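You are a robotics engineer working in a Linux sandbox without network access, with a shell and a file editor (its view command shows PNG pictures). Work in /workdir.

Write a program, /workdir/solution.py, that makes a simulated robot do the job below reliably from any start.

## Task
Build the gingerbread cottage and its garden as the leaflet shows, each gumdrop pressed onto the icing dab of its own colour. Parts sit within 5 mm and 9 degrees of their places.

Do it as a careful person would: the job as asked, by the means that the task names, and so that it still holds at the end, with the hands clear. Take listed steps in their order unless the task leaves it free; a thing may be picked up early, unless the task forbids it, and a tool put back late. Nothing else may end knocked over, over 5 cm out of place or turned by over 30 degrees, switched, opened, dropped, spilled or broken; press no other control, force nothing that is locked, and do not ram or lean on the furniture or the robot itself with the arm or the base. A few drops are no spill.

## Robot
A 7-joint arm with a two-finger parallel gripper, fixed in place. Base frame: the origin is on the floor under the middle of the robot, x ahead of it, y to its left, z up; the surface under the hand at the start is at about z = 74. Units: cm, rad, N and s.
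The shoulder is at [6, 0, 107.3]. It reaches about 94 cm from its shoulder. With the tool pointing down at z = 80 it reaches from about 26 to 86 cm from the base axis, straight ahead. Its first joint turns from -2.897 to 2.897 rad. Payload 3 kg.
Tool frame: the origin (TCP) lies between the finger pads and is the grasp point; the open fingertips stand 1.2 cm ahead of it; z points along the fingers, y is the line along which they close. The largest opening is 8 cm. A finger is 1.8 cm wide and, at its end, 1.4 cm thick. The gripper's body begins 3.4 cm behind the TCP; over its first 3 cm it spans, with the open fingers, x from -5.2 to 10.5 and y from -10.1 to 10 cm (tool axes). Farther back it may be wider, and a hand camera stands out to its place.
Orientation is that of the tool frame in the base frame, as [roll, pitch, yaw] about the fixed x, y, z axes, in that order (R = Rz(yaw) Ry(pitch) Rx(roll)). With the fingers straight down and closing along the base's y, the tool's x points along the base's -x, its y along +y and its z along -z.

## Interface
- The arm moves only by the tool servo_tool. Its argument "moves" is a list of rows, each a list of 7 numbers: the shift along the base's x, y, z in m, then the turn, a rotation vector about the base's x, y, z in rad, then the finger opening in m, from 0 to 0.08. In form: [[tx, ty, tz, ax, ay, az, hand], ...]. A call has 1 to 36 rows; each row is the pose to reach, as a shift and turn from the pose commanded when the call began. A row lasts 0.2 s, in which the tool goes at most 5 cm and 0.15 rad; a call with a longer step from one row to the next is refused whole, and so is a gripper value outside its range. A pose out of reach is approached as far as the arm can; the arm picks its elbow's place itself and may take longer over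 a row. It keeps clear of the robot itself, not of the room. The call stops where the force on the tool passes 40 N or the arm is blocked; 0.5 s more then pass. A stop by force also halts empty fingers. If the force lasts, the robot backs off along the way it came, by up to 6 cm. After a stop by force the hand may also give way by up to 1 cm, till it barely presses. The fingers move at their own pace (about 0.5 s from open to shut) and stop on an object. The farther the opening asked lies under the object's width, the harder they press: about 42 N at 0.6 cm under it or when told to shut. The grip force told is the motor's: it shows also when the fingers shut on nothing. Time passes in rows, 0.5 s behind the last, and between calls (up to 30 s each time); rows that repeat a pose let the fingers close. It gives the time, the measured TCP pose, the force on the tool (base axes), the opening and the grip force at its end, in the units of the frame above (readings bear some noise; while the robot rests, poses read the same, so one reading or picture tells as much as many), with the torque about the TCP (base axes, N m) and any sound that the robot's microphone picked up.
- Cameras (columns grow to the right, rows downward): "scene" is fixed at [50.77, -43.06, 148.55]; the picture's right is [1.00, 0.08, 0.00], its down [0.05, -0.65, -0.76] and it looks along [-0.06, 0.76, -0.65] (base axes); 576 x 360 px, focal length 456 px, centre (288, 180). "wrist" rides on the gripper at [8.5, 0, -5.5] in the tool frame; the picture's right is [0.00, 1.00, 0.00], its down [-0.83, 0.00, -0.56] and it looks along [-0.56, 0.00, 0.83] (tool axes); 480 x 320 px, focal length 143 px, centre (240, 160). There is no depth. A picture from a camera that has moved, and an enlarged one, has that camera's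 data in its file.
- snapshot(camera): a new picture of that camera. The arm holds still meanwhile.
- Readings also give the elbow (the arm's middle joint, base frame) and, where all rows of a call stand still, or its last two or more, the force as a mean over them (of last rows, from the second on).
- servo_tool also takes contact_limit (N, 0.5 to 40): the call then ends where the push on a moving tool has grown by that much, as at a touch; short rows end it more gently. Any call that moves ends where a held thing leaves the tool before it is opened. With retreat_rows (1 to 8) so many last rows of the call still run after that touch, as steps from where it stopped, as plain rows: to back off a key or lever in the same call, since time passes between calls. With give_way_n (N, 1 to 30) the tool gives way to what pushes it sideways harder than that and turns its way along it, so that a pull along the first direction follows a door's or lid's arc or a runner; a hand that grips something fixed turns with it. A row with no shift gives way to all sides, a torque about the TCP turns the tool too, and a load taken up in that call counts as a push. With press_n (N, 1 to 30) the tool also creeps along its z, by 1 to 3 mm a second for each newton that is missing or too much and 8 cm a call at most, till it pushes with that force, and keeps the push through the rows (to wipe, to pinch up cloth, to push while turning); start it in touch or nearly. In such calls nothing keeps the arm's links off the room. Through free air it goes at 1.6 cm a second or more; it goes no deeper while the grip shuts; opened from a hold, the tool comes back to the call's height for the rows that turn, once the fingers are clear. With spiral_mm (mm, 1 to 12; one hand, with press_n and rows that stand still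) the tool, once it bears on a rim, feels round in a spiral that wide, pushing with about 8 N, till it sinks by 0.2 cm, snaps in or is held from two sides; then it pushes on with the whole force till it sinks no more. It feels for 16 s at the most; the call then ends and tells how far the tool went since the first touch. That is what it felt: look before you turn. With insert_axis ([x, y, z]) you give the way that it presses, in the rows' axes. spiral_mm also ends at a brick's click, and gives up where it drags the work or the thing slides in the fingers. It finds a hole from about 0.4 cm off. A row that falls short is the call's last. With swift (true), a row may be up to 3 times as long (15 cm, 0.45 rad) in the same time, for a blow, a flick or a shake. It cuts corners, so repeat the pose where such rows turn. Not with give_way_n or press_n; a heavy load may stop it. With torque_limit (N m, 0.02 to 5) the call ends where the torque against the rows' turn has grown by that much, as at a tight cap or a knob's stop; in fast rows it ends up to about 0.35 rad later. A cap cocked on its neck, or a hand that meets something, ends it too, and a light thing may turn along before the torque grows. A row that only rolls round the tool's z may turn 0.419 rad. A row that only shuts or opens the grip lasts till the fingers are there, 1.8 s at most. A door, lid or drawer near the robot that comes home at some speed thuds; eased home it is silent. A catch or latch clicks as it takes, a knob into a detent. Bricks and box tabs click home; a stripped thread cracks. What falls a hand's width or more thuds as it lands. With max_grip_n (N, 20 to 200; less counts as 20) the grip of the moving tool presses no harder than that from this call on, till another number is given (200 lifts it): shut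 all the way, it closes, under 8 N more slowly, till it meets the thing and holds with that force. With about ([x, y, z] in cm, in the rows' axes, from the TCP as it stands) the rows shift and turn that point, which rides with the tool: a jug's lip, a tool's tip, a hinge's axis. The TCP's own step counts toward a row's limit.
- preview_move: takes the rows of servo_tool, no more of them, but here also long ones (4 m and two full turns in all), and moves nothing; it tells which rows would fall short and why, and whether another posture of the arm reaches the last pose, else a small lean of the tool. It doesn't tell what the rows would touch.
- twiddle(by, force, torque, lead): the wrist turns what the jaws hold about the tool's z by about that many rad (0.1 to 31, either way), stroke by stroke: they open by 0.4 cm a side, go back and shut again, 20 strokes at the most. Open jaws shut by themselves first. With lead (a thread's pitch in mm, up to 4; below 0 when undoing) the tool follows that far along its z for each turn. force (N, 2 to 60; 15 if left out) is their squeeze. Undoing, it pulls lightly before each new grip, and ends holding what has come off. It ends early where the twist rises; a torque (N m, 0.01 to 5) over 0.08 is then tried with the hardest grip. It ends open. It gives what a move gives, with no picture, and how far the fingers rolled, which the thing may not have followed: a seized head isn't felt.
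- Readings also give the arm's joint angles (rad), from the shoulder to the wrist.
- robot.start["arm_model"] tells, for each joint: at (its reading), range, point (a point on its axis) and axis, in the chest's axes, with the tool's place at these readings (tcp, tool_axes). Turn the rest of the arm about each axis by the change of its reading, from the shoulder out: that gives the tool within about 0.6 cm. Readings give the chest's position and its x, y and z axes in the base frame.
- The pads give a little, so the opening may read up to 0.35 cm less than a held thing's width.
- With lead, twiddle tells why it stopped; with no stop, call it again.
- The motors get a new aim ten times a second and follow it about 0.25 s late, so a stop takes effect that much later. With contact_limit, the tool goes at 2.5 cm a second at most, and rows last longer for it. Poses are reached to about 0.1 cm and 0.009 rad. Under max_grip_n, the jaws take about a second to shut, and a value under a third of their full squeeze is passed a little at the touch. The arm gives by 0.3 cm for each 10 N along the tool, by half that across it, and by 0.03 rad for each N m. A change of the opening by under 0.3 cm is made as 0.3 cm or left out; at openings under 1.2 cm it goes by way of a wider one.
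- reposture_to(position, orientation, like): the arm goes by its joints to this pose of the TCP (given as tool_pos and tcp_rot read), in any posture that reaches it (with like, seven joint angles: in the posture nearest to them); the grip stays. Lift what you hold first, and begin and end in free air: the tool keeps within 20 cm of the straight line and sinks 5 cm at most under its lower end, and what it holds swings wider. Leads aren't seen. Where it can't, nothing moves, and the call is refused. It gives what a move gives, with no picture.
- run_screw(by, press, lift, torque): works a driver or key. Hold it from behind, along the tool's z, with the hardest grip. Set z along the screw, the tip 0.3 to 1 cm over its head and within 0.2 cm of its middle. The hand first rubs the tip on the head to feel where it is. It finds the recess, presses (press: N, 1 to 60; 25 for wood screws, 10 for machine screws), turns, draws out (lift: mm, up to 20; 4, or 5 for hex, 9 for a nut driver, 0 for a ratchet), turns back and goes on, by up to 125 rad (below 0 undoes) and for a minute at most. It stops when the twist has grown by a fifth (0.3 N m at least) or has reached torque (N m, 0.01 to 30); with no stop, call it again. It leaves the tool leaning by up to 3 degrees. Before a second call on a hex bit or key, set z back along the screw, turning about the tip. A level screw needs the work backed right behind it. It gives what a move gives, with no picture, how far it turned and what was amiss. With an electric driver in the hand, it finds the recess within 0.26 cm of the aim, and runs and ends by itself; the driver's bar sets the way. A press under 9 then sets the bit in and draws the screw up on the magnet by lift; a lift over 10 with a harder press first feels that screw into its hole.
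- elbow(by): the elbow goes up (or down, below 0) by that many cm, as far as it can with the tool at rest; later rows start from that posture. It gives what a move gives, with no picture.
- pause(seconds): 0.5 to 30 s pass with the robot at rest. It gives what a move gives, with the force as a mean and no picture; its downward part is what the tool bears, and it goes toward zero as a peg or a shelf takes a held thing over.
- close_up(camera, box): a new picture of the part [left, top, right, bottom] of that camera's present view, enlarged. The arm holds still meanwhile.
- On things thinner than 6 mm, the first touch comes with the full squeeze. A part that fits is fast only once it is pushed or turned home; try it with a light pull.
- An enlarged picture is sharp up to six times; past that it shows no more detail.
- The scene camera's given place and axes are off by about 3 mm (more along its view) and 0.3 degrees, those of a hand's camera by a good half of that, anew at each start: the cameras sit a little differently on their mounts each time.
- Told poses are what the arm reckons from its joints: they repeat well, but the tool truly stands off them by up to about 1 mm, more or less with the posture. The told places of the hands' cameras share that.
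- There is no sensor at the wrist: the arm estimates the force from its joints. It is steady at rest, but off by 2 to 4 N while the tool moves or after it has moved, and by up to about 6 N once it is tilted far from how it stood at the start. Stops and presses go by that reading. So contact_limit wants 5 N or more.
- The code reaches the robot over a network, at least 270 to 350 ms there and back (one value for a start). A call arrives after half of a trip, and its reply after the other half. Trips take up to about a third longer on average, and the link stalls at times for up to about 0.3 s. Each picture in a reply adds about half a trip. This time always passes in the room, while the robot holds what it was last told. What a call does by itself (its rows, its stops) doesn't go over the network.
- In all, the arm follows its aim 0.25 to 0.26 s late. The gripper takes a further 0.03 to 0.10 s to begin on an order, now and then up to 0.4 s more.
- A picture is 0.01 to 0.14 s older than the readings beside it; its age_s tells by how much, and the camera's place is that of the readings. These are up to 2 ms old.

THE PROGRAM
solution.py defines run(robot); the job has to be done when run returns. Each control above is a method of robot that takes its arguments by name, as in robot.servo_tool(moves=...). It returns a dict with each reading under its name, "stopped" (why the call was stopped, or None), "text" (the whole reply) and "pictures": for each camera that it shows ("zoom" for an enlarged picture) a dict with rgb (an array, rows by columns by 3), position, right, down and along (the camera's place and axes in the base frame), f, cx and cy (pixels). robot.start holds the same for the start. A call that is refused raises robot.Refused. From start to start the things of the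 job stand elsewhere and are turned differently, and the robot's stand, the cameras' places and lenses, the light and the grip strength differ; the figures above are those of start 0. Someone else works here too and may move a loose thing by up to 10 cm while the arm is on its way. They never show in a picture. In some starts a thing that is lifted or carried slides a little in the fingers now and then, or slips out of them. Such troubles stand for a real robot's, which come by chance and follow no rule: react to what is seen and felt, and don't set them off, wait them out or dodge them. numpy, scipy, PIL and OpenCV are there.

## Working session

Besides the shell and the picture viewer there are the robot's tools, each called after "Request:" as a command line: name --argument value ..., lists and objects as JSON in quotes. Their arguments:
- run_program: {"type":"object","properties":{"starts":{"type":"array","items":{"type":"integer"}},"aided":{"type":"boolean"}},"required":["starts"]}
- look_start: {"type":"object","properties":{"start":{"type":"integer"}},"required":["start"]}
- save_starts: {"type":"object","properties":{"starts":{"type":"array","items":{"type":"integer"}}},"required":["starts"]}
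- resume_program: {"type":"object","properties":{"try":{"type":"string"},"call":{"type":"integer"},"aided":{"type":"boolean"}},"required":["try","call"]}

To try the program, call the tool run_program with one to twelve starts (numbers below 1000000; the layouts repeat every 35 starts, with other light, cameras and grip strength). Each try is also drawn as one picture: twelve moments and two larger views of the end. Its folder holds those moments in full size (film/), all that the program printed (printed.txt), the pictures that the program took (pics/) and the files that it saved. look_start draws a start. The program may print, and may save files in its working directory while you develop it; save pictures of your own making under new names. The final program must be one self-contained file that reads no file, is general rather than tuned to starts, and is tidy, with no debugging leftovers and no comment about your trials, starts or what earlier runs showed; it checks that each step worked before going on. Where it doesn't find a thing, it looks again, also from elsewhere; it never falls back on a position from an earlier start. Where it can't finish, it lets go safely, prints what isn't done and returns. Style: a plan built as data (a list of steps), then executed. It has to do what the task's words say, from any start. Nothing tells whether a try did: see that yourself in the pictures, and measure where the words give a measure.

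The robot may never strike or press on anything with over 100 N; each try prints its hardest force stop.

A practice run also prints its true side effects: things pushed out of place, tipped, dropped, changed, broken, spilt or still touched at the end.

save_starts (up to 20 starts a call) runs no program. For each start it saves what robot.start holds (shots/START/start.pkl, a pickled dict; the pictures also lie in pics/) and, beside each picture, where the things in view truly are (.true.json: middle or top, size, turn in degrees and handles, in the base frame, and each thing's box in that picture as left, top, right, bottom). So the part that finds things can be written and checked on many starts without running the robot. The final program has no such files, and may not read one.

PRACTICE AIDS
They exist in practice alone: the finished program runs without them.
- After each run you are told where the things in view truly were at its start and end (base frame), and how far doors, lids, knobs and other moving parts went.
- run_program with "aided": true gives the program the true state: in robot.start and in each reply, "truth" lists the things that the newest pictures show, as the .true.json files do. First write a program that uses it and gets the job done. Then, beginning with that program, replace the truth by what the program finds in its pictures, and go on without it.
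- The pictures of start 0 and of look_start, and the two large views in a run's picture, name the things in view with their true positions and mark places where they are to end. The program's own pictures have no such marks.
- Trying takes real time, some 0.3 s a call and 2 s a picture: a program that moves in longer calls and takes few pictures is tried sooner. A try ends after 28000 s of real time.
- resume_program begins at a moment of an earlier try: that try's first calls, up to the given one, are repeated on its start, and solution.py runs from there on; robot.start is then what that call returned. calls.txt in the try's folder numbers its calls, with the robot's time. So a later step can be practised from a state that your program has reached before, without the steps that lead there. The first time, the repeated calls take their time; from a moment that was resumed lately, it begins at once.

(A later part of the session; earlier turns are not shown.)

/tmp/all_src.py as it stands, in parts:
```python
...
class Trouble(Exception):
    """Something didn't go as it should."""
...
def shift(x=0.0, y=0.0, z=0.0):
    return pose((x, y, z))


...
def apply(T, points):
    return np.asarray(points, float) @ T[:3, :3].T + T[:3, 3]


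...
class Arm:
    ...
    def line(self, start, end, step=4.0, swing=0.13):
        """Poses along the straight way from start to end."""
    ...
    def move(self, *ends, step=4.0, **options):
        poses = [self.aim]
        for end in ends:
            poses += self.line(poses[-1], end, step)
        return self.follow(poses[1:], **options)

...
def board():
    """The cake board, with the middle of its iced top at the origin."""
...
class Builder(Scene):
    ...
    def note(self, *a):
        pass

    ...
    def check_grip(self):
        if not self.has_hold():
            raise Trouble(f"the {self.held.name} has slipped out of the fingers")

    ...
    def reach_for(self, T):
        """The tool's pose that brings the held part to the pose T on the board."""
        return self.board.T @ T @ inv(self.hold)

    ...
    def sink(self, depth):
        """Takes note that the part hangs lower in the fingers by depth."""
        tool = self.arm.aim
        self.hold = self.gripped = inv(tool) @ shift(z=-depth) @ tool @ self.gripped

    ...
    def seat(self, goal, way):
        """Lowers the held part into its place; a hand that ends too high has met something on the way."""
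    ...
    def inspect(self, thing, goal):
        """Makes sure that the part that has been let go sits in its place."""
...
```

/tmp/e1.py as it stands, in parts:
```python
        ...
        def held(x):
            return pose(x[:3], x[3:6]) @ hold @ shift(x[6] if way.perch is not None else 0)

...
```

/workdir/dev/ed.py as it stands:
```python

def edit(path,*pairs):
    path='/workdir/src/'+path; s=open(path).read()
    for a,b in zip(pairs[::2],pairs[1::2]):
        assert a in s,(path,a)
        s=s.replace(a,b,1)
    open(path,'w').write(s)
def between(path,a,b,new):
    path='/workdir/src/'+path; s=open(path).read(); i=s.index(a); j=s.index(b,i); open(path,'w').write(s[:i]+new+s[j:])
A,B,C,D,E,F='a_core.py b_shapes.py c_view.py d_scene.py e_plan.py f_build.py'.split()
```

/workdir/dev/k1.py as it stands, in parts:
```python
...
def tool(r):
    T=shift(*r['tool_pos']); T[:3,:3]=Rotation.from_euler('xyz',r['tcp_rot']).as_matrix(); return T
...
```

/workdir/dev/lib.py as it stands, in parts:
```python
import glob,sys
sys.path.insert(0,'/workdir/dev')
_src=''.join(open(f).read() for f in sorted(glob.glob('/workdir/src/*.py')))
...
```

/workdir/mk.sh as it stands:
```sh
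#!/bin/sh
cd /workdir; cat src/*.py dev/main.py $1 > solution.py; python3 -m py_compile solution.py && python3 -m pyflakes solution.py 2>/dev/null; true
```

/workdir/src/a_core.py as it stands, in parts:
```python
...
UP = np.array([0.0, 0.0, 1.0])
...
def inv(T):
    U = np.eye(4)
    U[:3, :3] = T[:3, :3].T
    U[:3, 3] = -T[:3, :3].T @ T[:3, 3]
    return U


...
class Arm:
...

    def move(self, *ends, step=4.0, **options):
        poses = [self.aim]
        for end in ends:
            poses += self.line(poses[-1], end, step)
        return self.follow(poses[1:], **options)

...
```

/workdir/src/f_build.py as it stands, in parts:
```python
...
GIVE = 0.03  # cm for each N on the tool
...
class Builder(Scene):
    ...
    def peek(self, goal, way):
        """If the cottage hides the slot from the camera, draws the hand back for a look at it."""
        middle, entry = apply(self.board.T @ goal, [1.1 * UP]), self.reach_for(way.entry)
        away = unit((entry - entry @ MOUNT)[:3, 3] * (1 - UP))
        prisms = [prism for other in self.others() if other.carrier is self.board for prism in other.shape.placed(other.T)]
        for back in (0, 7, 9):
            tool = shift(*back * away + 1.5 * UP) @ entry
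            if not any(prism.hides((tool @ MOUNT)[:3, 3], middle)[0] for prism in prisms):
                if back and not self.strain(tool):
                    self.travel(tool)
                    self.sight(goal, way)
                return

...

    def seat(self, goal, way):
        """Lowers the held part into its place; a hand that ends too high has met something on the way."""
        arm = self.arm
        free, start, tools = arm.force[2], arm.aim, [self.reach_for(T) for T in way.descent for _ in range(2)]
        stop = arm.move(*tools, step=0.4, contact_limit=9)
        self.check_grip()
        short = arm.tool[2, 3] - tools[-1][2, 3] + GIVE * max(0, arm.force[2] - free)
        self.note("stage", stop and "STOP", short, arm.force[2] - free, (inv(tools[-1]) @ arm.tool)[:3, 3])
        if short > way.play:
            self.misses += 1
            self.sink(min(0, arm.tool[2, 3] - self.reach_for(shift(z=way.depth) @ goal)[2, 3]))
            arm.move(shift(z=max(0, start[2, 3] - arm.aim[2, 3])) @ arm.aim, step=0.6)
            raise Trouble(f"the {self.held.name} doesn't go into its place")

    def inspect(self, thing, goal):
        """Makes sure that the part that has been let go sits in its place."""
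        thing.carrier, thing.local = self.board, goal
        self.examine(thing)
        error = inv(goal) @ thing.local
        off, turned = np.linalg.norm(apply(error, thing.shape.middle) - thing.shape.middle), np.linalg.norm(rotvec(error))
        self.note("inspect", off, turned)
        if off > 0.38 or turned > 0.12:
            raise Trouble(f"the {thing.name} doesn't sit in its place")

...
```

```bash
cd /workdir; cat src/b_shapes.py src/c_view.py
```

```text
# ------------------------------------------------------------------ shapes

class Prism:
    """An outline in the x-y plane of `frame`, drawn out along its z from low to high."""

    def __init__(self, colour, outline, low, high, frame=np.eye(4)):
        outline = np.array(outline, float)
        ahead = np.roll(outline, -1, 0)
        if (outline[:, 0] * ahead[:, 1] - outline[:, 1] * ahead[:, 0]).sum() < 0:
            outline = outline[::-1]
        self.colour, self.outline, self.low, self.high, self.frame = colour, outline, low, high, frame
        self.sides = np.roll(outline, -1, 0) - outline
        self.rings = apply(frame, [[[x, y, z] for x, y in outline] for z in (low, high)])

    def placed(self, T):
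        return Prism(self.colour, self.outline, self.low, self.high, T @ self.frame)

    def edges(self, pitch):
        """Points along the edges, each with the edge's direction and its two faces' normals."""
        normals = unit(np.c_[self.sides[:, 1], -self.sides[:, 0], np.zeros(len(self.sides))]) @ self.frame[:3, :3].T
        axis, rows = self.frame[:3, 2], []
        for k, normal in enumerate(normals):
            (a, b), (c, d) = self.rings[:, k], self.rings[:, (k + 1) % len(normals)]
            for start, end, other in ((a, c, -axis), (b, d, axis), (a, b, normals[k - 1])):
                length = np.linalg.norm(end - start)
                if length > 0.22:
                    count = max(1, round(length / pitch))
                    for share in (np.arange(count) + 1) / (count + 1):
                        rows.append([start + share * (end - start), (end - start) / length, normal, other])
        return np.reshape(rows, (-1, 4, 3))

    def cloud(self, pitch=0.7):
        """Points over both ends and the edges, for clearances."""
        low, high = self.outline.min(0), self.outline.max(0)
        grid = np.mgrid[low[0] + 0.2:high[0]:1.5 * pitch, low[1] + 0.2:high[1]:1.5 * pitch].reshape(2, -1).T
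        grid = grid[self.contains(grid)]
        ends = [apply(self.frame, np.c_[grid, np.full(len(grid), z)]) for z in (self.low, self.high)]
        return np.concatenate([*self.rings, self.edges(pitch)[:, 0], *ends])

    def crossings(self, a, b):
        way, to = (b - a)[:, None], self.outline[None] - a[:, None]
        det = way[..., 0] * self.sides[:, 1] - way[..., 1] * self.sides[:, 0] + 1e-12
        t = (to[..., 0] * self.sides[:, 1] - to[..., 1] * self.sides[:, 0]) / det
        s = (to[..., 0] * way[..., 1] - to[..., 1] * way[..., 0]) / det
        return ((t >= 0) & (t < 1) & (s >= 0) & (s < 1)).sum(1)

    def contains(self, points):
        return self.crossings(points, points + [313.7, 171.3]) % 2 == 1

    def hides(self, eye, points):
        """Which of the points can't be seen from eye because of this prism."""
        back = inv(self.frame)
        eye, way = apply(back, eye), apply(back, points) - apply(back, eye)
        ends = (np.array([[self.low], [self.high]]) - eye[2]) / (way[:, 2] + 1e-12)
        near, far = np.maximum(ends.min(0), 0), np.minimum(ends.max(0), 1)
        a, b = (eye[:2] + way[:, :2] * np.clip(t, 0, 1)[:, None] for t in (near, far))
        return (near < far) & ((self.crossings(a, b) > 0) | self.contains(a))


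class Shape:
    """Prisms, the first one lowest, and marks: points on edges that show in a picture."""

    def __init__(self, prisms, marks=None, pitch=0.3):
        self.prisms = prisms
        marks = marks or [(prism.colour, prism.edges(pitch)) for prism in prisms]
        self.marks = np.concatenate([rows for _, rows in marks])
        self.colours = np.concatenate([[colour] * len(rows) for colour, rows in marks])
        self.cloud = np.concatenate([prism.cloud() for prism in prisms])
        self.low, self.high = self.cloud.min(0), self.cloud.max(0)
        self.middle = (self.low + self.high) / 2

    def placed(self, T):
        return [prism.placed(T) for prism in self.prisms]


def rectangle(x0, x1, y0, y1):
    return [(x0, y0), (x1, y0), (x1, y1), (x0, y1)]


def block(colour, x0, x1, y0, y1, z0, z1):
    return Prism(colour, rectangle(x0, x1, y0, y1), z0, z1)


def circle(radius, x=0.0, y=0.0, count=16):
    angles = np.arange(count) * 2 * np.pi / count
    return np.c_[x + radius * np.cos(angles), y + radius * np.sin(angles)]


def plate(colour, half):
    """An upright biscuit, given by the right half of its outline, with its foot's middle at the origin."""
    outline = half + [(-x, z) for x, z in half[::-1] if x]
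    return Shape([Prism(colour, outline, -0.3, 0.3, rot(x=np.pi / 2))], pitch=0.2)


def notch(x, mouth, floor):
    lip = mouth + np.sign(floor - mouth) * 0.28
    return [(x - 0.53, mouth), (x - 0.34, lip), (x - 0.34, floor), (x + 0.34, floor), (x + 0.34, lip), (x + 0.53, mouth)]


def gumdrop(colour):
    """A stack of discs; its marks lie on the smooth skin, with normals a little to either side."""
    profile = np.array([(1.02, 0), (1.01, 0.4), (1.0, 0.8), (0.98, 1.25), (0.88, 1.54), (0.7, 1.78), (0.37, 1.92), (0, 1.95)])
    discs = [Prism(colour, circle(r1), z0, z1) for (_, z0), (r1, z1) in zip(profile[:-2], profile[1:])]
    rows = []
    for k, (radius, z) in enumerate(profile[:-1]):
        below = np.array([0, -1.0]) if k == 0 else unit((profile[k] - profile[k - 1])[::-1] * [1, -1])
        above = unit((profile[k + 1] - profile[k])[::-1] * [1, -1])
        for angle in np.arange(32) * np.pi / 16:
            turn, side = rot(z=angle)[:3, :3], np.pi / 32
            rows.append(np.array([[radius, 0, z], [0, 1, 0], [below[0], 0, below[1]], [above[0], 0, above[1]]]) @ turn.T)
            middle, along = (profile[k] + profile[k + 1]) / 2, unit(profile[k + 1] - profile[k])
            rows.append(np.array([[middle[0], 0, middle[1]], [along[0], 0, along[1]],
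                                  [above[0], -side, above[1]], [above[0], side, above[1]]]) @ turn.T)
    return Shape(discs, [(colour, np.array(rows))])


def rim(prism, pitch, side):
    """Marks round the prism's top that count as an outline from anywhere above; side is -1 round a hole."""
    rows = prism.edges(pitch)
    rows = rows[rows[:, 3, 2] > 0.5]
    rows[:, 2] = 0.01 * side * rows[:, 2] - UP
    return rows


def board():
    """The cake board, with the middle of its iced top at the origin."""
    slots = [block("dark", x - a, x + a, y - b, y + b, -0.01, 0) for x, y, a, b in SLOTS]
    dabs = [Prism(colour, circle(1.21, x, y, 24), 0, 0.2) for colour, (x, y) in DABS.items()]
    marks = [("white", rim(slot, 0.3, -1)) for slot in slots] + [(dab.colour, dab.edges(0.4)) for dab in dabs]
    marks.append(("foil", rim(block("foil", -14.48, 14.48, -11.98, 11.98, -1.21, -1.2), 1.2, 1)))
    return Shape([block("white", -14, 14, -11.5, 11.5, -2, -0.01)] + slots + dabs, marks)


SLOTS = [(-8.7, 3.5, 0.33, 6.46), (-0.3, 3.5, 0.33, 6.46), (-6.1, -3.4, 0.33, 1.26),
         (9.0, 5.5, 1.46, 0.33), (-10.0, -9.5, 3.06, 0.33), (1.2, -9.5, 3.06, 0.33)]
DABS = {"red": (2.5, -5.2), "yellow": (7.0, -3.0), "green": (7.5, -8.0), "purple": (11.6, -5.2)}
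GABLE = notch(4.2, 0, 3.1) + [(5.8, 0), (5.8, 2.8), (6.67, 3.35), (7.78, 4.62), (7.22, 5.1), (6.56, 4.48), (0.2, 9.8)]
BOUGHS = [(1.4, 1.2), (3.2, 1.2), (1.8, 3.4), (2.6, 3.4), (1.35, 5.4), (1.9, 5.4)]
SHAPES = {
    "board": board(),
    "wall": plate("biscuit", [(6.4, 0), (6.4, 6.9)] + notch(4.8, 6.9, 3.9)[::-1]),
    "window gable": plate("biscuit", GABLE),
    "doorway gable": plate("biscuit", [(0, 4.3), (0.92, 3.92), (1.3, 3.0), (1.3, 0)] + GABLE),
    "door": plate("red", [(1.2, 0), (1.2, 3.9), (1.11, 4.36), (0.85, 4.75), (0.46, 5.01), (0, 5.1)]),
    "forked tree": plate("fir", [(1.4, 0)] + [(x, z + 1) for x, z in BOUGHS] + [(0.95, 8)] + notch(0, 8, 4.4)[:2:-1]),
    "pointed tree": plate("fir", notch(0, 0, 3.6)[3:] + [(1.4, 0)] + BOUGHS + [(0, 8.6)]),
    "fence": plate("biscuit", [(3, 0), (3, 3.4), (2.25, 4.2), (1.5, 3.4), (0.75, 4.2), (0, 3.4)]),
    "roof": Shape([block("biscuit", -4.15, 4.15, -6.4, 6.4, 0, 0.6)]
                  + [block("pink", -0.83, 0.83, y - 0.83, y + 0.83, 0.6, 2.0) for y in (-4, 0, 4)]),
    "wafer": Shape([Prism("wafer", circle(0.7), -6, 6, shift(z=0.7) @ rot(y=np.pi / 2))]),
    "big rack": Shape([block("dark", -6.45, 6.45, -8.0, 8.0, 0, 2.0)]),
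    "small rack": Shape([block("dark", -3.7, 3.7, -8.9, 8.9, 0, 2.0)]),
    "leaflet": Shape([Prism("paper", rectangle(-21, 21, 0, 29.7), -0.3, 0, rot(x=1.09))], pitch=1.0),
    **{colour + " gumdrop": gumdrop(colour) for colour in DABS},
}
RACKS = {
    "big rack": [("wall", -5.7), ("wall", -1.9), ("window gable", 1.9), ("doorway gable", 5.7)],
    "small rack": [("forked tree", -7.2), ("pointed tree", -3.6), ("door", 0), ("fence", 3.6), ("fence", 7.2)],
}


def hand_boxes(gap):
    """The hand as boxes (x0, x1, y0, y1, z0, z1) in the tool's frame: fingers first."""
    finger = [(0.9, 0, 1.4, -0.7, 1.2), (1.0, 0.7, 1.8, -1.3, -0.7), (1.0, 1.0, 2.2, -1.9, -1.3), (1.1, 1.1, 2.6, -3.4, -1.9)]
    boxes = [(-x, x, *sorted((side * (gap / 2 + a), side * (gap / 2 + b))), z0, z1)
             for x, a, b, z0, z1 in finger for side in (-1, 1)]
    return np.array(boxes + [(-2.0, 2.0, -10.1, 10.1, -6.0, -3.4), (-3.0, 3.0, -10.3, 10.3, -11, -6.0),
                             (-5.3, -2.0, -2.5, 2.5, -7.0, -3.4), (6.8, 10.7, -1.6, 1.6, -9.5, -4.6),
                             (2.0, 7.0, -1.0, 1.0, -9.5, -6.5), (-6.0, 6.0, -6.0, 6.0, -28, -10.5)])


def pads(gap):
    """The two dark finger pads in the tool's frame."""
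    outline = [(-0.9, -0.6), (0.9, -0.6), (0.9, 0.88), (0.58, 1.2), (-0.58, 1.2), (-0.9, 0.88)]
    return Shape([Prism("dark", outline, low, low + 0.95, rot(x=np.pi / 2)) for low in (gap / 2, -gap / 2 - 0.95)], pitch=0.15)


# ------------------------------------------------------------------ pictures

# log(red / green), log(blue / green), their spread, least and most brightness, all against the board's white
COLOURS = {
    "table": (0.07, -0.34, 0.06, 0.3, 2), "tray": (-0.42, 0.24, 0.2, 0.2, 2), "white": (0, 0, 0.06, 0.55, 2),
    "paper": (0.02, -0.09, 0.06, 0.45, 2), "dark": (-0.09, 0.05, 0.14, 0, 0.38), "biscuit": (0.48, -0.47, 0.11, 0.12, 2),
    "pink": (0.45, 0.19, 0.11, 0.3, 2), "wafer": (0.24, -0.5, 0.06, 0.3, 2), "fir": (-0.5, -0.48, 0.15, 0.08, 2),
    "red": (1.1, 0.0, 0.25, 0.2, 2), "yellow": (0.18, -1.25, 0.25, 0.3, 2), "green": (-0.75, -0.64, 0.2, 0.2, 2),
    "purple": (0.53, 0.68, 0.2, 0.15, 2), "foil": (0, 0.04, 0.06, 0.3, 2),
}
MOUNT = shift(8.5, 0, -5.56) @ rot(y=-0.597) @ rot(z=np.pi / 2)


def strangeness(rgb, colour):
    """How many spreads the white-balanced pixels lie from the colour."""
    red, blue, spread, least, most = COLOURS[colour]
    logs = np.log(rgb + 0.01)
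    bright = rgb.max(-1)
    hue = np.hypot(logs[..., 0] - logs[..., 1] - red, (logs[..., 2] - logs[..., 1] - blue) / 1.3) / spread
    return np.hypot(hue, np.maximum(np.maximum(least - bright, bright - most), 0) / 0.06)


def likeness(rgb, colour):
    return 1 / (1 + (strangeness(rgb, colour) / 1.7) ** 4)


class View:
    """One picture of the wrist camera, white-balanced, with the camera's corrected pose."""

    def __init__(self, picture, white, amend, gap):
        self.told = shift(*picture["position"])
        axes = np.array([picture[key] for key in ("right", "down", "along")]).T
        self.told[:3, :3] = Rotation.from_matrix(axes).as_matrix()
        self.f, self.centre = picture["f"], np.array([picture["cx"], picture["cy"]]) - 0.5
        self.rgb = (np.asarray(picture["rgb"]) / white).astype(np.float32)
        self.T = self.told @ amend
        self.tool = self.told @ inv(MOUNT)
        boxes = hand_boxes(gap)[:9] + [-0.15, 0.15, -0.05, 0.05, -0.1, 0.15]
        self.hand = [block("white", *box).placed(self.tool) for box in boxes]

    @property
    def eye(self):
        return self.T[:3, 3]

    def project(self, points):
        local = apply(inv(self.T), points)
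        return self.centre + self.f * local[..., :2] / np.maximum(local[..., 2:], 0.05)

    def sample(self, pixels):
        pixels = pixels.astype(np.float32)
        return cv2.remap(self.rgb, pixels[..., 0], pixels[..., 1], cv2.INTER_LINEAR, borderValue=(1, 0, 1))

    def shows(self, points, blockers=(), border=5):
        pixels = self.project(points)
        seen = ((pixels > border) & (pixels < np.array(self.rgb.shape[1::-1]) - border)).all(1)
        for prism in [*blockers, *self.hand]:
            seen[seen] = ~prism.hides(self.eye, points[seen])
        return seen

    def top_view(self, centre, half, scale):
        """The level plane through centre as this picture shows it: rows along y, columns along x."""
        steps = (np.arange(2 * half + 1) - half) / scale
        return self.sample(self.project(centre + np.dstack([*np.meshgrid(steps, steps), np.zeros((len(steps),) * 2)])))


def stencil(prisms, eye, centre, half, scale):
    """Which prism, counted from 1, the top view round centre would show at each pixel."""
    labels = np.zeros((2 * half + 1,) * 2, np.uint8)
    floor = prisms[0].rings[..., 2].max()
    for label, prism in enumerate(prisms, 1):
        rings = prism.rings.copy()
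        if label > 1:
            rings[..., 2] = np.maximum(rings[..., 2], floor)
        flat = eye + (rings - eye) * ((centre[2] - eye[2]) / np.minimum(rings[..., 2:] - eye[2], -1))
        low, high = np.round(((flat - centre)[..., :2] * scale + half) * 16).astype(np.int32)
        for polygon in (low, high, *np.stack([low, high, np.roll(high, -1, 0), np.roll(low, -1, 0)], 1)):
            cv2.fillPoly(labels, [polygon], label, shift=4)
    return labels


def match(view, prisms, near, radius, yaws, scale, taken):
    """The best score, and its pose, of the prisms' coloured silhouette over places round near and the yaws."""
    corners = np.concatenate([prism.rings.reshape(-1, 3) for prism in prisms])
    centre = near + UP * prisms[0].rings[..., 2].max()
    slant = np.linalg.norm((view.eye - near)[:2]) / (view.eye[2] - near[2])
    size = 1.25 * np.linalg.norm(corners[:, :2], axis=1).max() + np.ptp(corners[:, 2]) * min(slant, 1.5) + 1.5
    half, span = int(size * scale), int(np.ceil(radius * scale))
    top = view.top_view(centre, half + span, scale)
    colours = np.array([""] + [prism.colour for prism in prisms])
    maps = {colour: likeness(top, colour) for colour in set(colours[1:])}
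    ground = np.maximum(likeness(top, "table"), likeness(top, "tray")) - maps[colours[1]]
    steps = (np.arange(2 * span + 1) - span) / scale
    places = near[:2] + np.dstack(np.meshgrid(steps, steps))
    barred = np.zeros(places.shape[:2], bool)
    for T, extent in taken:
        barred |= (np.abs((places - T[:2, 3]) @ rot(z=yaw_of(T))[:2, :2]) < extent).all(2)
    best = (-1.0, shift(*near))
    for yaw in yaws:
        labels = stencil([prism.placed(shift(*near) @ rot(z=yaw)) for prism in prisms], view.eye, centre, half, scale)
        away = cv2.distanceTransform((labels == 0).astype(np.uint8), cv2.DIST_L2, 3)
        ring = ((away > 0) & (away <= max(0.7 * scale, 2))).astype(np.float32)
        masks = {colour: (colours[labels] == colour).astype(np.float32) for colour in maps}
        weights = {colour: mask.sum() ** 0.3 for colour, mask in masks.items() if mask.any()}
        body = sum(cv2.matchTemplate(maps[colour], masks[colour] * (weight / masks[colour].sum()), cv2.TM_CCORR)
                   for colour, weight in weights.items()) / sum(weights.values())
        scores = body * (1 + cv2.matchTemplate(ground, ring / ring.sum(), cv2.TM_CCORR)) / 2
        scores[barred] = -1
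        where = np.unravel_index(scores.argmax(), scores.shape)
        if scores[where] > best[0]:
            best = (float(scores[where]), shift(*places[where], near[2]) @ rot(z=yaw))
    return best


def search(view, prisms, near, radius, yaws, scale, taken=()):
    """Looks for a thing that stands within radius of near, but not in the `taken` rectangles (pose, half size)."""
    score, T = match(view, prisms, near, radius, yaws, scale, taken)
    if np.linalg.norm(T[:3, 3] - near) > 3:
        score, T = match(view, prisms, T[:3, 3], 4, yaws, scale, taken)
    fine = yaw_of(T) + np.arange(-3, 4) * 0.035 if len(yaws) > 1 else yaws
    return match(view, prisms, T[:3, 3], 1.2, fine, 2 * scale, taken)


def trace(view, shape, T, reach, blockers):
    """For the marks in view: their points, their normals in the picture and up to three edges found along those."""
    points, along, first, second = (shape.marks @ T[:3, :3].T).transpose(1, 0, 2)
    points = points + T[:3, 3]
    sight = unit(view.eye - points)
    facing = np.sort([(first * sight).sum(1), (second * sight).sum(1)], 0)
    outline = facing[0] <= 0
    crease = (facing[0] > 0.2) & ((first * second).sum(1) < 0.6)
    keep = (facing[1] > 0) & (outline | crease) & (np.abs((along * sight).sum(1)) < 0.995)
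    outward = unit(first + second)
    keep[keep] = view.shows((points + 0.1 * outward + 0.05 * sight)[keep], [*shape.placed(T), *blockers])
    for prism in blockers:
        alike = keep & outline & (shape.colours == prism.colour)
        if alike.any():
            keep[alike] = ~prism.hides(view.eye, (points + 0.06 * outward - 25 * sight)[alike])
    if not keep.any():
        return None
    points, along, outward, outline, colours = (a[keep] for a in (points, along, outward, outline, shape.colours))
    pixels = view.project(points)
    tangent = unit(view.project(points + 0.01 * along) - pixels)
    normal = tangent[:, ::-1] * [1, -1]
    normal *= np.sign(((view.project(points + 0.01 * outward) - pixels) * normal).sum(1))[:, None]
    zoom = view.f / apply(inv(view.T), points)[:, 2]
    limit = np.clip(reach * zoom, 2.0, 45)
    steps = np.arange(-np.ceil(limit.max()) - 4, np.ceil(limit.max()) + 4.1, 0.5)
    lines = pixels[:, None] + steps[:, None] * normal[:, None]
    profile = sum(view.sample(lines + side * tangent[:, None]) for side in (-1.2, 0, 1.2)) / 3
    smooth = ndimage.gaussian_filter1d(profile, 1.5, axis=1)
    slope = np.linalg.norm(ndimage.gaussian_filter1d(profile, 1.8, axis=1, order=1), axis=2)
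    strange = np.zeros_like(slope)
    for colour in set(colours):
        strange[colours == colour] = strangeness(smooth[colours == colour], colour)
    light = smooth.mean(2)
    inside, outside = np.roll(strange, 5, 1), np.roll(strange, -5, 1)
    drop = np.where((colours == "white")[:, None], (np.roll(light, 4, 1) - np.roll(light, -4, 1)) * 25, outside - inside)
    suits = np.where(outline[:, None], np.clip(drop / 2, 0, 1), 0.5 * (outside < 2.2)) * (inside < 2.6)
    peak = (slope > np.roll(slope, 1, 1)) & (slope >= np.roll(slope, -1, 1)) & (np.abs(steps) <= limit[:, None])
    merit = peak * suits * np.clip(slope / 0.03 - 0.2, 0, 1) ** 0.5 * (1 + np.minimum(slope, 0.1) * 5) / 1.5
    rows, picks = np.arange(len(points))[:, None], np.clip(np.argsort(-merit, 1)[:, :3], 1, len(steps) - 2)
    a, b, c = (slope[rows, picks + k] for k in (-1, 0, 1))
    offsets = steps[picks] + 0.5 * np.clip(0.5 * (a - c) / (a - 2 * b + c - 1e-9), -1, 1)
    return dict(points=shape.marks[keep, 0], normal=normal, zoom=zoom, noise=np.hypot(0.35, 0.015 * zoom), outline=outline,
                merit=merit[rows, picks], found=(pixels * normal).sum(1)[:, None] + offsets)


def misfit(view, sighting, T, tolerance, swell=0.0):
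    """Each mark's distance from the likeliest edge, in units of its noise, and the weight that it earns."""
    noise = sighting["noise"][:, None]
    expected = (view.project(apply(T, sighting["points"])) * sighting["normal"]).sum(1)[:, None]
    gaps = expected + swell * noise * sighting["outline"][:, None] - sighting["found"]
    weights = sighting["merit"] / (1 + (gaps / np.hypot(1.5 * noise, tolerance * sighting["zoom"][:, None])) ** 2) ** 2
    rows, picks = np.arange(len(gaps)), weights.argmax(1)
    return (gaps / noise)[rows, picks], weights[rows, picks]


def adjust(views, shape, place, slack, reach, blockers=(), blur=1.0):
    """Fits numbers, expected within slack of zero, so that the shape's edges meet those in the pictures.

    place(numbers, view) gives the shape's pose for a view. Blur may swell the outline a little in each picture.
    Returns the numbers and the share of the outline that was found.
    """
    count = len(slack)
    slack = np.r_[slack, np.full(len(views), blur)]
    numbers = np.zeros(len(slack))
    for scope in (reach, reach / 2, min(reach / 4, 0.1)):
        sightings = [(k, view, trace(view, shape, place(numbers[:count], view), scope, blockers))
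                     for k, view in enumerate(views, count)]
        sightings = [entry for entry in sightings if entry[2]]
        for tolerance in scope * np.array([0.8, 0.5, 0.3, 0.15, 0.1]):
            normal, pull = np.eye(len(slack)), -numbers / slack
            for k, view, sighting in sightings:
                gaps, weights = misfit(view, sighting, place(numbers[:count], view), tolerance, numbers[k])
                tries = numbers[:count] + 1e-3 * np.r_[np.zeros((1, count)), np.diag(slack[:count])]
                pixels = np.array([view.project(apply(place(row, view), sighting["points"])) for row in tries])
                slopes = np.zeros((len(gaps), len(slack)))
                slopes[:, :count] = (((pixels[1:] - pixels[0]) * sighting["normal"]).sum(2) * 1e3 / sighting["noise"]).T
                slopes[:, k] = sighting["outline"] * blur
                weights = weights * min(1, 40 / len(gaps)) / (1 + (tolerance / 0.06) ** 2)
                normal += slopes.T @ (slopes * weights[:, None])
                pull -= slopes.T @ (gaps * weights)
            numbers = numbers + slack * np.linalg.solve(normal, pull)
    hits = []
    for k, view, sighting in sightings:
        gaps, weights = misfit(view, sighting, place(numbers[:count], view), 0.03, numbers[k])
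        hits += list(((np.abs(gaps) < 3.5) & (weights > 0.01))[sighting["outline"]])
    return numbers[:count], sum(hits) / max(len(hits), 12)


def fit(views, shape, T, slack, reach, blockers=()):
    """The shape's pose near T; slack is how far it may be shifted along and turned about its own axes."""
    numbers, share = adjust(views, shape, lambda x, view: T @ pose(x[:3], x[3:]), slack, reach, blockers)
    return T @ pose(numbers[:3], numbers[3:]), share


def slide(view, shape, hold, blockers):
    """How far a held part has slid out along the fingers, going by the ends of its outline."""
    slides = np.arange(-0.1, 1.0, 0.025)
    sighting = trace(view, shape, view.tool @ shift(z=0.35) @ hold, 0.7, blockers)
    if sighting is None:
        return 0.0
    expected = np.array([(view.project(apply(view.tool @ shift(z=z) @ hold, sighting["points"])) * sighting["normal"]).sum(1)
                         for z in slides])
    rate = np.abs(expected[-1] - expected[0]) / np.ptp(slides) + 1e-6
    gaps = (expected[..., None] - sighting["found"]) / rate[:, None]
    votes = (sighting["merit"] / (1 + (gaps / 0.08) ** 2) ** 2).max(2)
    scores = votes[:, sighting["outline"] & (rate > 0.3 * sighting["zoom"])].sum(1)
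    return slides[scores.argmax()] if scores.max() > scores[np.abs(slides) < 0.13].max() + 0.9 else 0.0


class Camera:
    """The wrist camera. Every picture also tells the arm where its commanded pose really lies."""

    def __init__(self, arm):
        self.arm = arm
        self.white = np.array([200.0, 200.0, 195.0])
        self.amend = np.eye(4)
        self.lens = View(arm.robot.start["pictures"]["wrist"], self.white, self.amend, arm.gap)

    def shoot(self, points):
        """A picture that is enlarged to just hold the points."""
        size = np.array(self.lens.rgb.shape[1::-1], float)
        self.lens.T = self.arm.aim @ MOUNT
        pixels = np.clip(self.lens.project(points), 0, size)
        half = size * np.clip(1.12 * (np.ptp(pixels, axis=0) / size).max(), 1 / 6, 1) / 2
        middle = np.clip((pixels.min(0) + pixels.max(0)) / 2, half, size - half)
        reply = self.arm.robot.close_up(camera="wrist", box=[float(v) for v in (*middle - half, *middle + half)])
        view = View(reply["pictures"]["zoom"], self.white, self.amend, self.arm.gap)
        self.arm.rebase(view.tool)
        return view

    def balance(self, view, whites):
        """Takes these colours of the picture as white, in it and from now on."""
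        tint = np.median(whites, 0)
        view.rgb /= tint
        self.white = self.white * tint

    def calibrate(self):
        """Finds how the camera sits on its mount from where it sees the finger pads."""
        gap = self.arm.jaws(3.0)
        view = self.shoot(apply(self.arm.aim, 1.2 * pads(gap).cloud))
        view.hand = view.hand[2:]
        numbers, share = adjust([view], pads(gap), lambda x, _: view.told @ inv(pose(x[:3], x[3:])) @ inv(MOUNT),
                                [0.15] * 3 + [0.002] * 3, 0.4)
        if share > 0.5:
            self.amend = pose(numbers[:3], numbers[3:])
        return share > 0.5
```

```bash
cd /workdir; cat dev/sum.py dev/mkres.py dev/v1.py dev/j4.py; ls runs | tail -40
```

```text
import sys,glob,re
for d in sorted(glob.glob(f'/workdir/runs/{sys.argv[1]}*')):
    o=d.split('/')[-1]+':'; P=None
    for l in open(d+'/log.txt'):
        w=l.split()
        if len(w)<2 or not w[0].isdigit(): continue
        n=w[0]
        if w[1]=='===': o+=f' |{n} '+''.join(x[:3] for x in w[3:w.index('clock')][:1])+' '
        elif w[1]=='stage': o+=('s' if w[2]=='None' else 'S')+(f'{float(w[3]):.2f}'[1:] if float(w[3])>.15 else '')
        elif w[1]=='entry': o+='e'
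        elif w[1]=='slid': o+=f'~{float(w[3]):.1f}'
        elif w[1]=='pinch': o+='P' if float(w[2])>.52 else ''
        elif w[1]=='gauge': o+=('G' if w[2]!='None' else '')+(f'g{float(w[3]):.2f}' if abs(float(w[3]))>.1 else '')
        elif w[1]=='sight' and w[2]=='False': o+='B'
        elif w[1]=='inspect':
            if float(w[2])>.22 or float(w[3])>.06: o+=f'({float(w[2]):.2f} r{float(w[3]):.2f})'
        elif w[1]=='trouble': o+=f'<{n} '+' '.join(w[2:])[:70].replace('the ','')+'>'
        elif w[1]=='SOUND': o+=f'!' if 'snap' in l else f'<{n} {l.strip().split("SOUND")[1][-40:]}>'
        elif w[1]=='press': P=l
        elif w[1]=='STOP' and 'as much as was asked' not in l: o+=f'<{n} STOP {l.split(":")[1][:32] if ":" in l else l[:50]}>'
        elif w[1]=='EXC': o+=' EXC '+[x for x in open(d+'/log.txt').read().split('EXC')[1].split('\n') if x.strip()][-2][-80:]
        elif w[1]=='END': o+=f' END {n}'
    p=open(d+'/printed.txt').read().strip()
    print(o+('\n   PRINTED: '+p[-300:] if p else ''))
"""mkres.py RUN N [STEPS]: solution.py that resumes the plan at the step that began at call N"""
import sys,pickle,base64,glob,os
d=glob.glob(f'/workdir/runs/{sys.argv[1]}*')[0]; n=int(sys.argv[2]); steps=int(sys.argv[3]) if len(sys.argv)>3 else 99
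rec,states=pickle.load(open(d+'/rec.pkl','rb'))
assert n in states,sorted(states)
last=[x for x in rec[:n+1] if x[0]!='close_up' and 'joint angles' in x[2]][-1][2]
last={k:v for k,v in last.items() if k not in('truth','pictures')}
start={k:v for k,v in rec[0][2].items() if k!='truth'}
blob=base64.b64encode(pickle.dumps((start,last,states[n]))).decode()
open('/tmp/x_resume.py','w').write(f'''
def _run(robot):
    import base64
    start,last,state=pickle.loads(base64.b64decode("{blob}"))
    start['pictures']['wrist']['rgb']=np.zeros((320,480,3),np.uint8)
    robot.start=start; robot.rec[0]=('start',{{}},robot.slim(start))
    b=Builder(robot)
    idx,things,b.camera.white,b.camera.amend,aim,b.arm.opening=state
    for t,(nm_,c,l) in zip(b.things,things):
        t.carrier=None if c is None else b.things[c]; t.local=l; t.placed=t.carrier is b.board
    b.arm.read(last); b.arm.aim=aim
    try:
        for step in PLAN[idx:idx+{steps}]: b.do(step)
    except Trouble as t: print('Stopped',t)
    b.withdraw()
''')
os.system('/workdir/mk.sh /tmp/x_resume.py')
print(open(d+'/calls.txt').read().split('\n')[n-2:n+2])
from rp import *
def show(run,ns,cols=4,scale=.8,k=1):
    S=shots(run); ims=[]; tags=[]
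    for n in ns:
        nx=min([m for m in S if m>n] or [n]); b,v=at(run,n); b2,_=at(run,nx); items=[]
        if b.held:
            i=b.things.index(b.held); same=b2.held is not None and b2.things.index(b2.held)==i
            items.append((b.held.shape,v.tool@(b2.hold if same else b.hold),b.blockers(b.held)))
        items.append((b.board.shape,b2.board.T,b.blockers(b.board)))
        for t in b2.things[2:]:
            if t is not b2.held and t.T is not None and not(b.held and b.things.index(b.held)==b2.things.index(t)) and np.linalg.norm((t.T-v.tool)[:2,3])<4 and t.kind!='rack': items.append((t.shape,t.T,b2.blockers(t)))
        ims.append(overlay(v,items,k) if OV else np.clip(v.rgb*200,0,255).astype(np.uint8)); tags.append(n)
    sheet(ims,cols,tags,scale)
OV=True
if __name__=='__main__':
    run=sys.argv[1]; a=sys.argv[2:]
    if 'raw' in a: OV=False; a.remove('raw')
    S=sorted(shots(run)); ns=[]
    for x in a:
        if '-' in x: lo,hi=map(int,x.split('-')); ns+=[n for n in S if lo<=n<=hi]
        else: ns.append(int(x))
    show(run,ns,cols=min(4,len(ns)) if len(ns)>4 else 2,scale=.75 if len(ns)>4 else 1.3)
from rp import *
d,rec,st=load(sys.argv[1])
for n in range(int(sys.argv[2]),int(sys.argv[3])):
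    k,kw,r=rec[n]
    if k=='servo_tool': print(n,len(kw['moves']),np.round(np.array(kw['moves'][-1])*[100,100,100,1,1,1,100],3),'|',np.round(r['tool_pos'],2),np.round(r['tcp_rot'],3),np.round(r['joint angles'],2),r['contact_force'],r['finger_gap'],r['finger_force'])
    else: print(n,k,np.round(list(r['pictures'].values())[0]['position'],3))
print(rec[int(sys.argv[3])-1][2]['text'][:900])
048_start114
048_start119
048_start123
049_start115
049_start119
050_start133
050_start134
050_start136
050_start140
050_start159
050_start160
050_start162
050_start167
051_start115
051_start119
051_start159
052_start119
052_start159
053_start159
054_start115
054_start119
054_start159
055_start115
055_start119
056_start123
056_start127
056_start162
057_start115
057_start119
057_start159
058_start115
058_start119
059_start162
060_start133
061_start140
062_start140
063_start140
064_start140
065_start140
066_start140
```

```bash
cd /workdir/dev; cp -r ../src /tmp/src_066; cat > /tmp/e.py <<'EOF'
import sys; sys.path.insert(0,'/workdir/dev')
from ed import *
edit(A,'''    def move(self, *ends, step=4.0, **options):
        poses = [self.aim]
        for end in ends:
            poses += self.line(poses[-1], end, step)''','''    def move(self, *ends, step=4.0, swing=0.13, **options):
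        poses = [self.aim]
        for end in ends:
            poses += self.line(poses[-1], end, step, swing)''')
edit(F,'''middle, entry = apply(self.board.T @ goal, [1.1 * UP]), self.reach_for(way.entry)''','''middle, entry = apply(self.board.T @ goal, [1.1 * UP]), self.reach_for(shift(z=way.depth + 0.5) @ goal)''')
between(F,'    def seat(','    def inspect(','''    def seat(self, goal, way):
        """Lowers the held part into its place; a hand that ends too high has met something on the way."""
        arm = self.arm
        free, start, tools = arm.force[2], arm.aim, [self.reach_for(T) for T in (way.entry, *way.descent) for _ in range(2)]
        pace = dict(step=0.4) if way.corner is None else dict(step=0.14, swing=0.02)
        for poses in (tools, tools[-2:]):
            stop = arm.move(*poses, contact_limit=9, **pace)
            self.check_grip()
            short = arm.tool[2, 3] - tools[-1][2, 3] + GIVE * max(0, arm.force[2] - free)
            self.note("stage", stop and "STOP", short, arm.force[2] - free, (inv(tools[-1]) @ arm.tool)[:3, 3])
            if not (stop and way.play < short < 0.35):
                break
        if short > way.play:
            self.misses += 1
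            self.sink(min(0, arm.tool[2, 3] - self.reach_for(shift(z=way.depth) @ goal)[2, 3]))
            arm.move(shift(z=max(0, start[2, 3] - arm.aim[2, 3])) @ arm.aim, step=0.6)
            raise Trouble(f"the {self.held.name} doesn't go into its place")

''')
EOF
python3 /tmp/e.py; python3 mkres.py 050_start140 120 1; python3 sum.py 050
```

```text
['119 246.5 s servo_tool', '120 246.8 s close_up', '121 250.6 s servo_tool', '122 250.9 s close_up']
050_start133: |18 wal es |47 wal <58 wall has slipped out of fingers><59 STOP  the held thing left the tool; t>es |92 win es |114 doo es |137 doo es |169 roo es |188 roo es(0.24 r0.01) |207 waf <213 wafer has been moved>es(0.28 r0.02) |235 for <246 forked tree can't be reached>es |275 poi es |296 fen ees |329 fen <331 fence can't be reached><334 fence can't be reached><337 fence can't be reached><340 fence can't be reached><343 fence can't be reached><346 fence can't be reached> END 348
   PRINTED: Stopped because the fence can't be reached. Not done: fence, red gumdrop, yellow gumdrop, green gumdrop, purple gumdrop.
050_start134: |18 wal es |48 wal es |77 win es |98 doo es |121 doo es |150 roo es |170 roo es |189 waf es |210 for es |238 poi es |259 fen es |287 fen es |316 red es! |341 yel es! |368 gre es! |394 pur es! END 421
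050_start136: |17 wal es |47 wal es |76 win es |98 doo es |120 doo g0.17es |151 roo es |170 roo es |190 waf es |211 for es |239 poi es |260 fen es |288 fen es |316 red es! |342 yel es! |369 gre es! |397 pur ~0.2~0.2es! END 427
050_start140: |19 wal es |49 wal es |78 win es |99 doo es |120 doo e<149  heard: crash>S<156 door isn't where it should be> END 159
   PRINTED: Stopped because something broke. Not done: door, roof, roof, wafer, forked tree, pointed tree, fence, fence, red gumdrop, yellow gumdrop, green gumdrop, purple gumdrop.
050_start159: |17 wal es |46 wal g0.10es |76 win es |97 doo es |120 doo es |150 roo ~0.8~0.8es |171 roo ~0.4~0.4es |190 waf es |210 for Gg0.60es |238 poi es |259 fen g0.14es |288 fen <298  heard: crash>es<318 fence isn't where it should be> END 320
   PRINTED: Stopped because something broke. Not done: fence, red gumdrop, yellow gumdrop, green gumdrop, purple gumdrop.
050_start160: |18 wal es |48 wal es |78 win es |101 doo es |125 doo es |155 roo es |175 roo ~1.0~1.0es |195 waf es |215 for es |244 poi es |265 fen es |294 fen Gg0.23es |326 red es.31! |356 yel es! |386 gre es! |416 pur es! END 451
050_start162: |17 wal es |46 wal es |78 win es |99 doo es |121 doo es |150 roo es |171 roo ~0.1es |190 waf es |210 for es |239 poi es |260 fen es<295 arm was stopped on its way (fell short)><305 arm was stopped on its way (fell short)><315 arm was stopped on its way (fell short)><325 arm was stopped on its way (fell short)><335 arm was stopped on its way (fell short)><345 arm was stopped on its way (fell short)> END 355
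   PRINTED: Stopped because the arm was stopped on its way (fell short). Not done: fence, fence, red gumdrop, yellow gumdrop, green gumdrop, purple gumdrop.
The hand couldn't withdraw: the arm was stopped on its way (fell short).
050_start167: |17 wal es |46 wal es |75 win es |98 doo es |120 doo es |148 roo ~0.7~0.7es |167 roo es |187 waf es |206 for es |236 poi ~0.5~0.5es |257 fen <268 fence can't be reached>es |298 fen es |327 red es! |354 yel es! |380 gre es! |408 pur es!<433 STOP  the force on the tool passed it> END 435
```

Request:
resume_program --try "050_start140" --call 120 --aided true

```text
start 140: the program ran to its end; ended at 321 s after 34 calls; force stops 0; side effects: none; picture: runs/067_start140/film.png
truly, at the start (base frame, cm): iced cake board middle [46.5, 36.5, 75.1], turned -43.0 degrees; gingerbread side wall middle [35.7, 60.8, 78.2], turned 54.0 degrees; doorway gable middle [29.6, 65.3, 79.7], turned 54.0 degrees; gingerbread roof panel middle [21.5, 50.0, 75.0], turned -109.0 degrees; gingerbread fence middle [71.6, 34.4, 76.9], turned 36.0 degrees; gingerbread side wall middle [38.8, 58.6, 78.2], turned 54.0 degrees; window gable middle [32.7, 63.0, 79.7], turned 54.0 degrees; gingerbread roof panel middle [17.3, 73.9, 75.0], turned -48.0 degrees; gingerbread fence middle [73.8, 31.5, 76.9], turned 36.0 degrees; forked tree half middle [80.2, 22.8, 78.8], turned 36.0 degrees; pointed tree half middle [78.0, 25.7, 79.1], turned 36.0 degrees; red gingerbread door middle [75.9, 28.6, 77.3], turned 36.0 degrees; wafer roll middle [54.0, 9.5, 74.7], turned -9.0 degrees; red gumdrop middle [66.5, 38.8, 75.0], turned -114.0 degrees; yellow gumdrop middle [38.3, 21.2, 75.0], turned -45.0 degrees; green gumdrop middle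 [61.2, 20.7, 75.5], turned 50.0 degrees
truly, at the end (base frame, cm): iced cake board middle [46.5, 36.5, 75.1], turned -43.0 degrees; gingerbread side wall middle [48.7, 39.2, 78.4], turned -133.0 degrees; doorway gable middle [42.3, 38.6, 80.9], turned 137.0 degrees; gingerbread roof panel middle [21.5, 50.0, 75.0], turned -109.0 degrees; gingerbread fence middle [71.7, 34.4, 76.9], turned 36.0 degrees; gingerbread side wall middle [42.5, 45.0, 78.4], turned -133.0 degrees; window gable middle [48.9, 45.6, 80.9], turned -43.0 degrees; gingerbread roof panel middle [17.3, 73.9, 75.0], turned -48.0 degrees; gingerbread fence middle [73.8, 31.5, 76.9], turned 36.0 degrees; forked tree half middle [80.2, 22.8, 78.8], turned 36.0 degrees; pointed tree half middle [78.0, 25.7, 79.1], turned 36.0 degrees; red gingerbread door middle [39.7, 38.2, 77.5], turned -133.0 degrees; wafer roll middle [54.0, 9.5, 74.7], turned -9.0 degrees; red gumdrop middle [66.5, 38.8, 75.0], turned -114.0 degrees; yellow gumdrop middle [38.3, 21.2, 75.0], turned -45.0 degrees; green gumdrop middle [61.2, 20.7, 75.5], turned 50.0 degrees
```

```bash
cd /workdir; ./mk.sh; tail -3 solution.py; cat runs/067_start140/log.txt | tail -12
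```

```text
    SPY.shots[SPY.n]=([(t.name,None if t.carrier is None else b.things.index(t.carrier),t.local) for t in b.things],None if b.held is None else b.things.index(b.held),b.hold,self.white,self.amend,b.arm.aim,b.arm.gap)
    return v
Camera.shoot=_shoot2
18 sight True 0.0 1.0 [-0.001 0.001 0.0] [-0.005 -0.001 -0.001 0.016]
21 gauge None -0.006 [-1.3 1.0 0.8]
24 site [-0.019 -0.0 0.0 0.0] 0.167
24 sight True 0.0 1.0 [-0.001 0.014 -0.0] [-0.004 -0.0 0.0 0.012]
28 site [0.0 0.0 0.0 0.0] 0.0
28 sight True 0.0 0.846 [0.001 -0.002 -0.001] [0.0 0.0 -0.0 -0.032]
28 entry [-0.046 -0.04 0.022] 0.083
29 stage None -0.079 -1.6 [0.141 0.015 0.097]
33 refit board 0.807 [0.126 -0.116 -0.023] [0.0 -0.0 -0.001]
33 examine 0.923 [-0.065 0.015 -0.086] [0.012 0.007 0.013]
33 inspect 0.1 0.019
34 END clock 320.9
```

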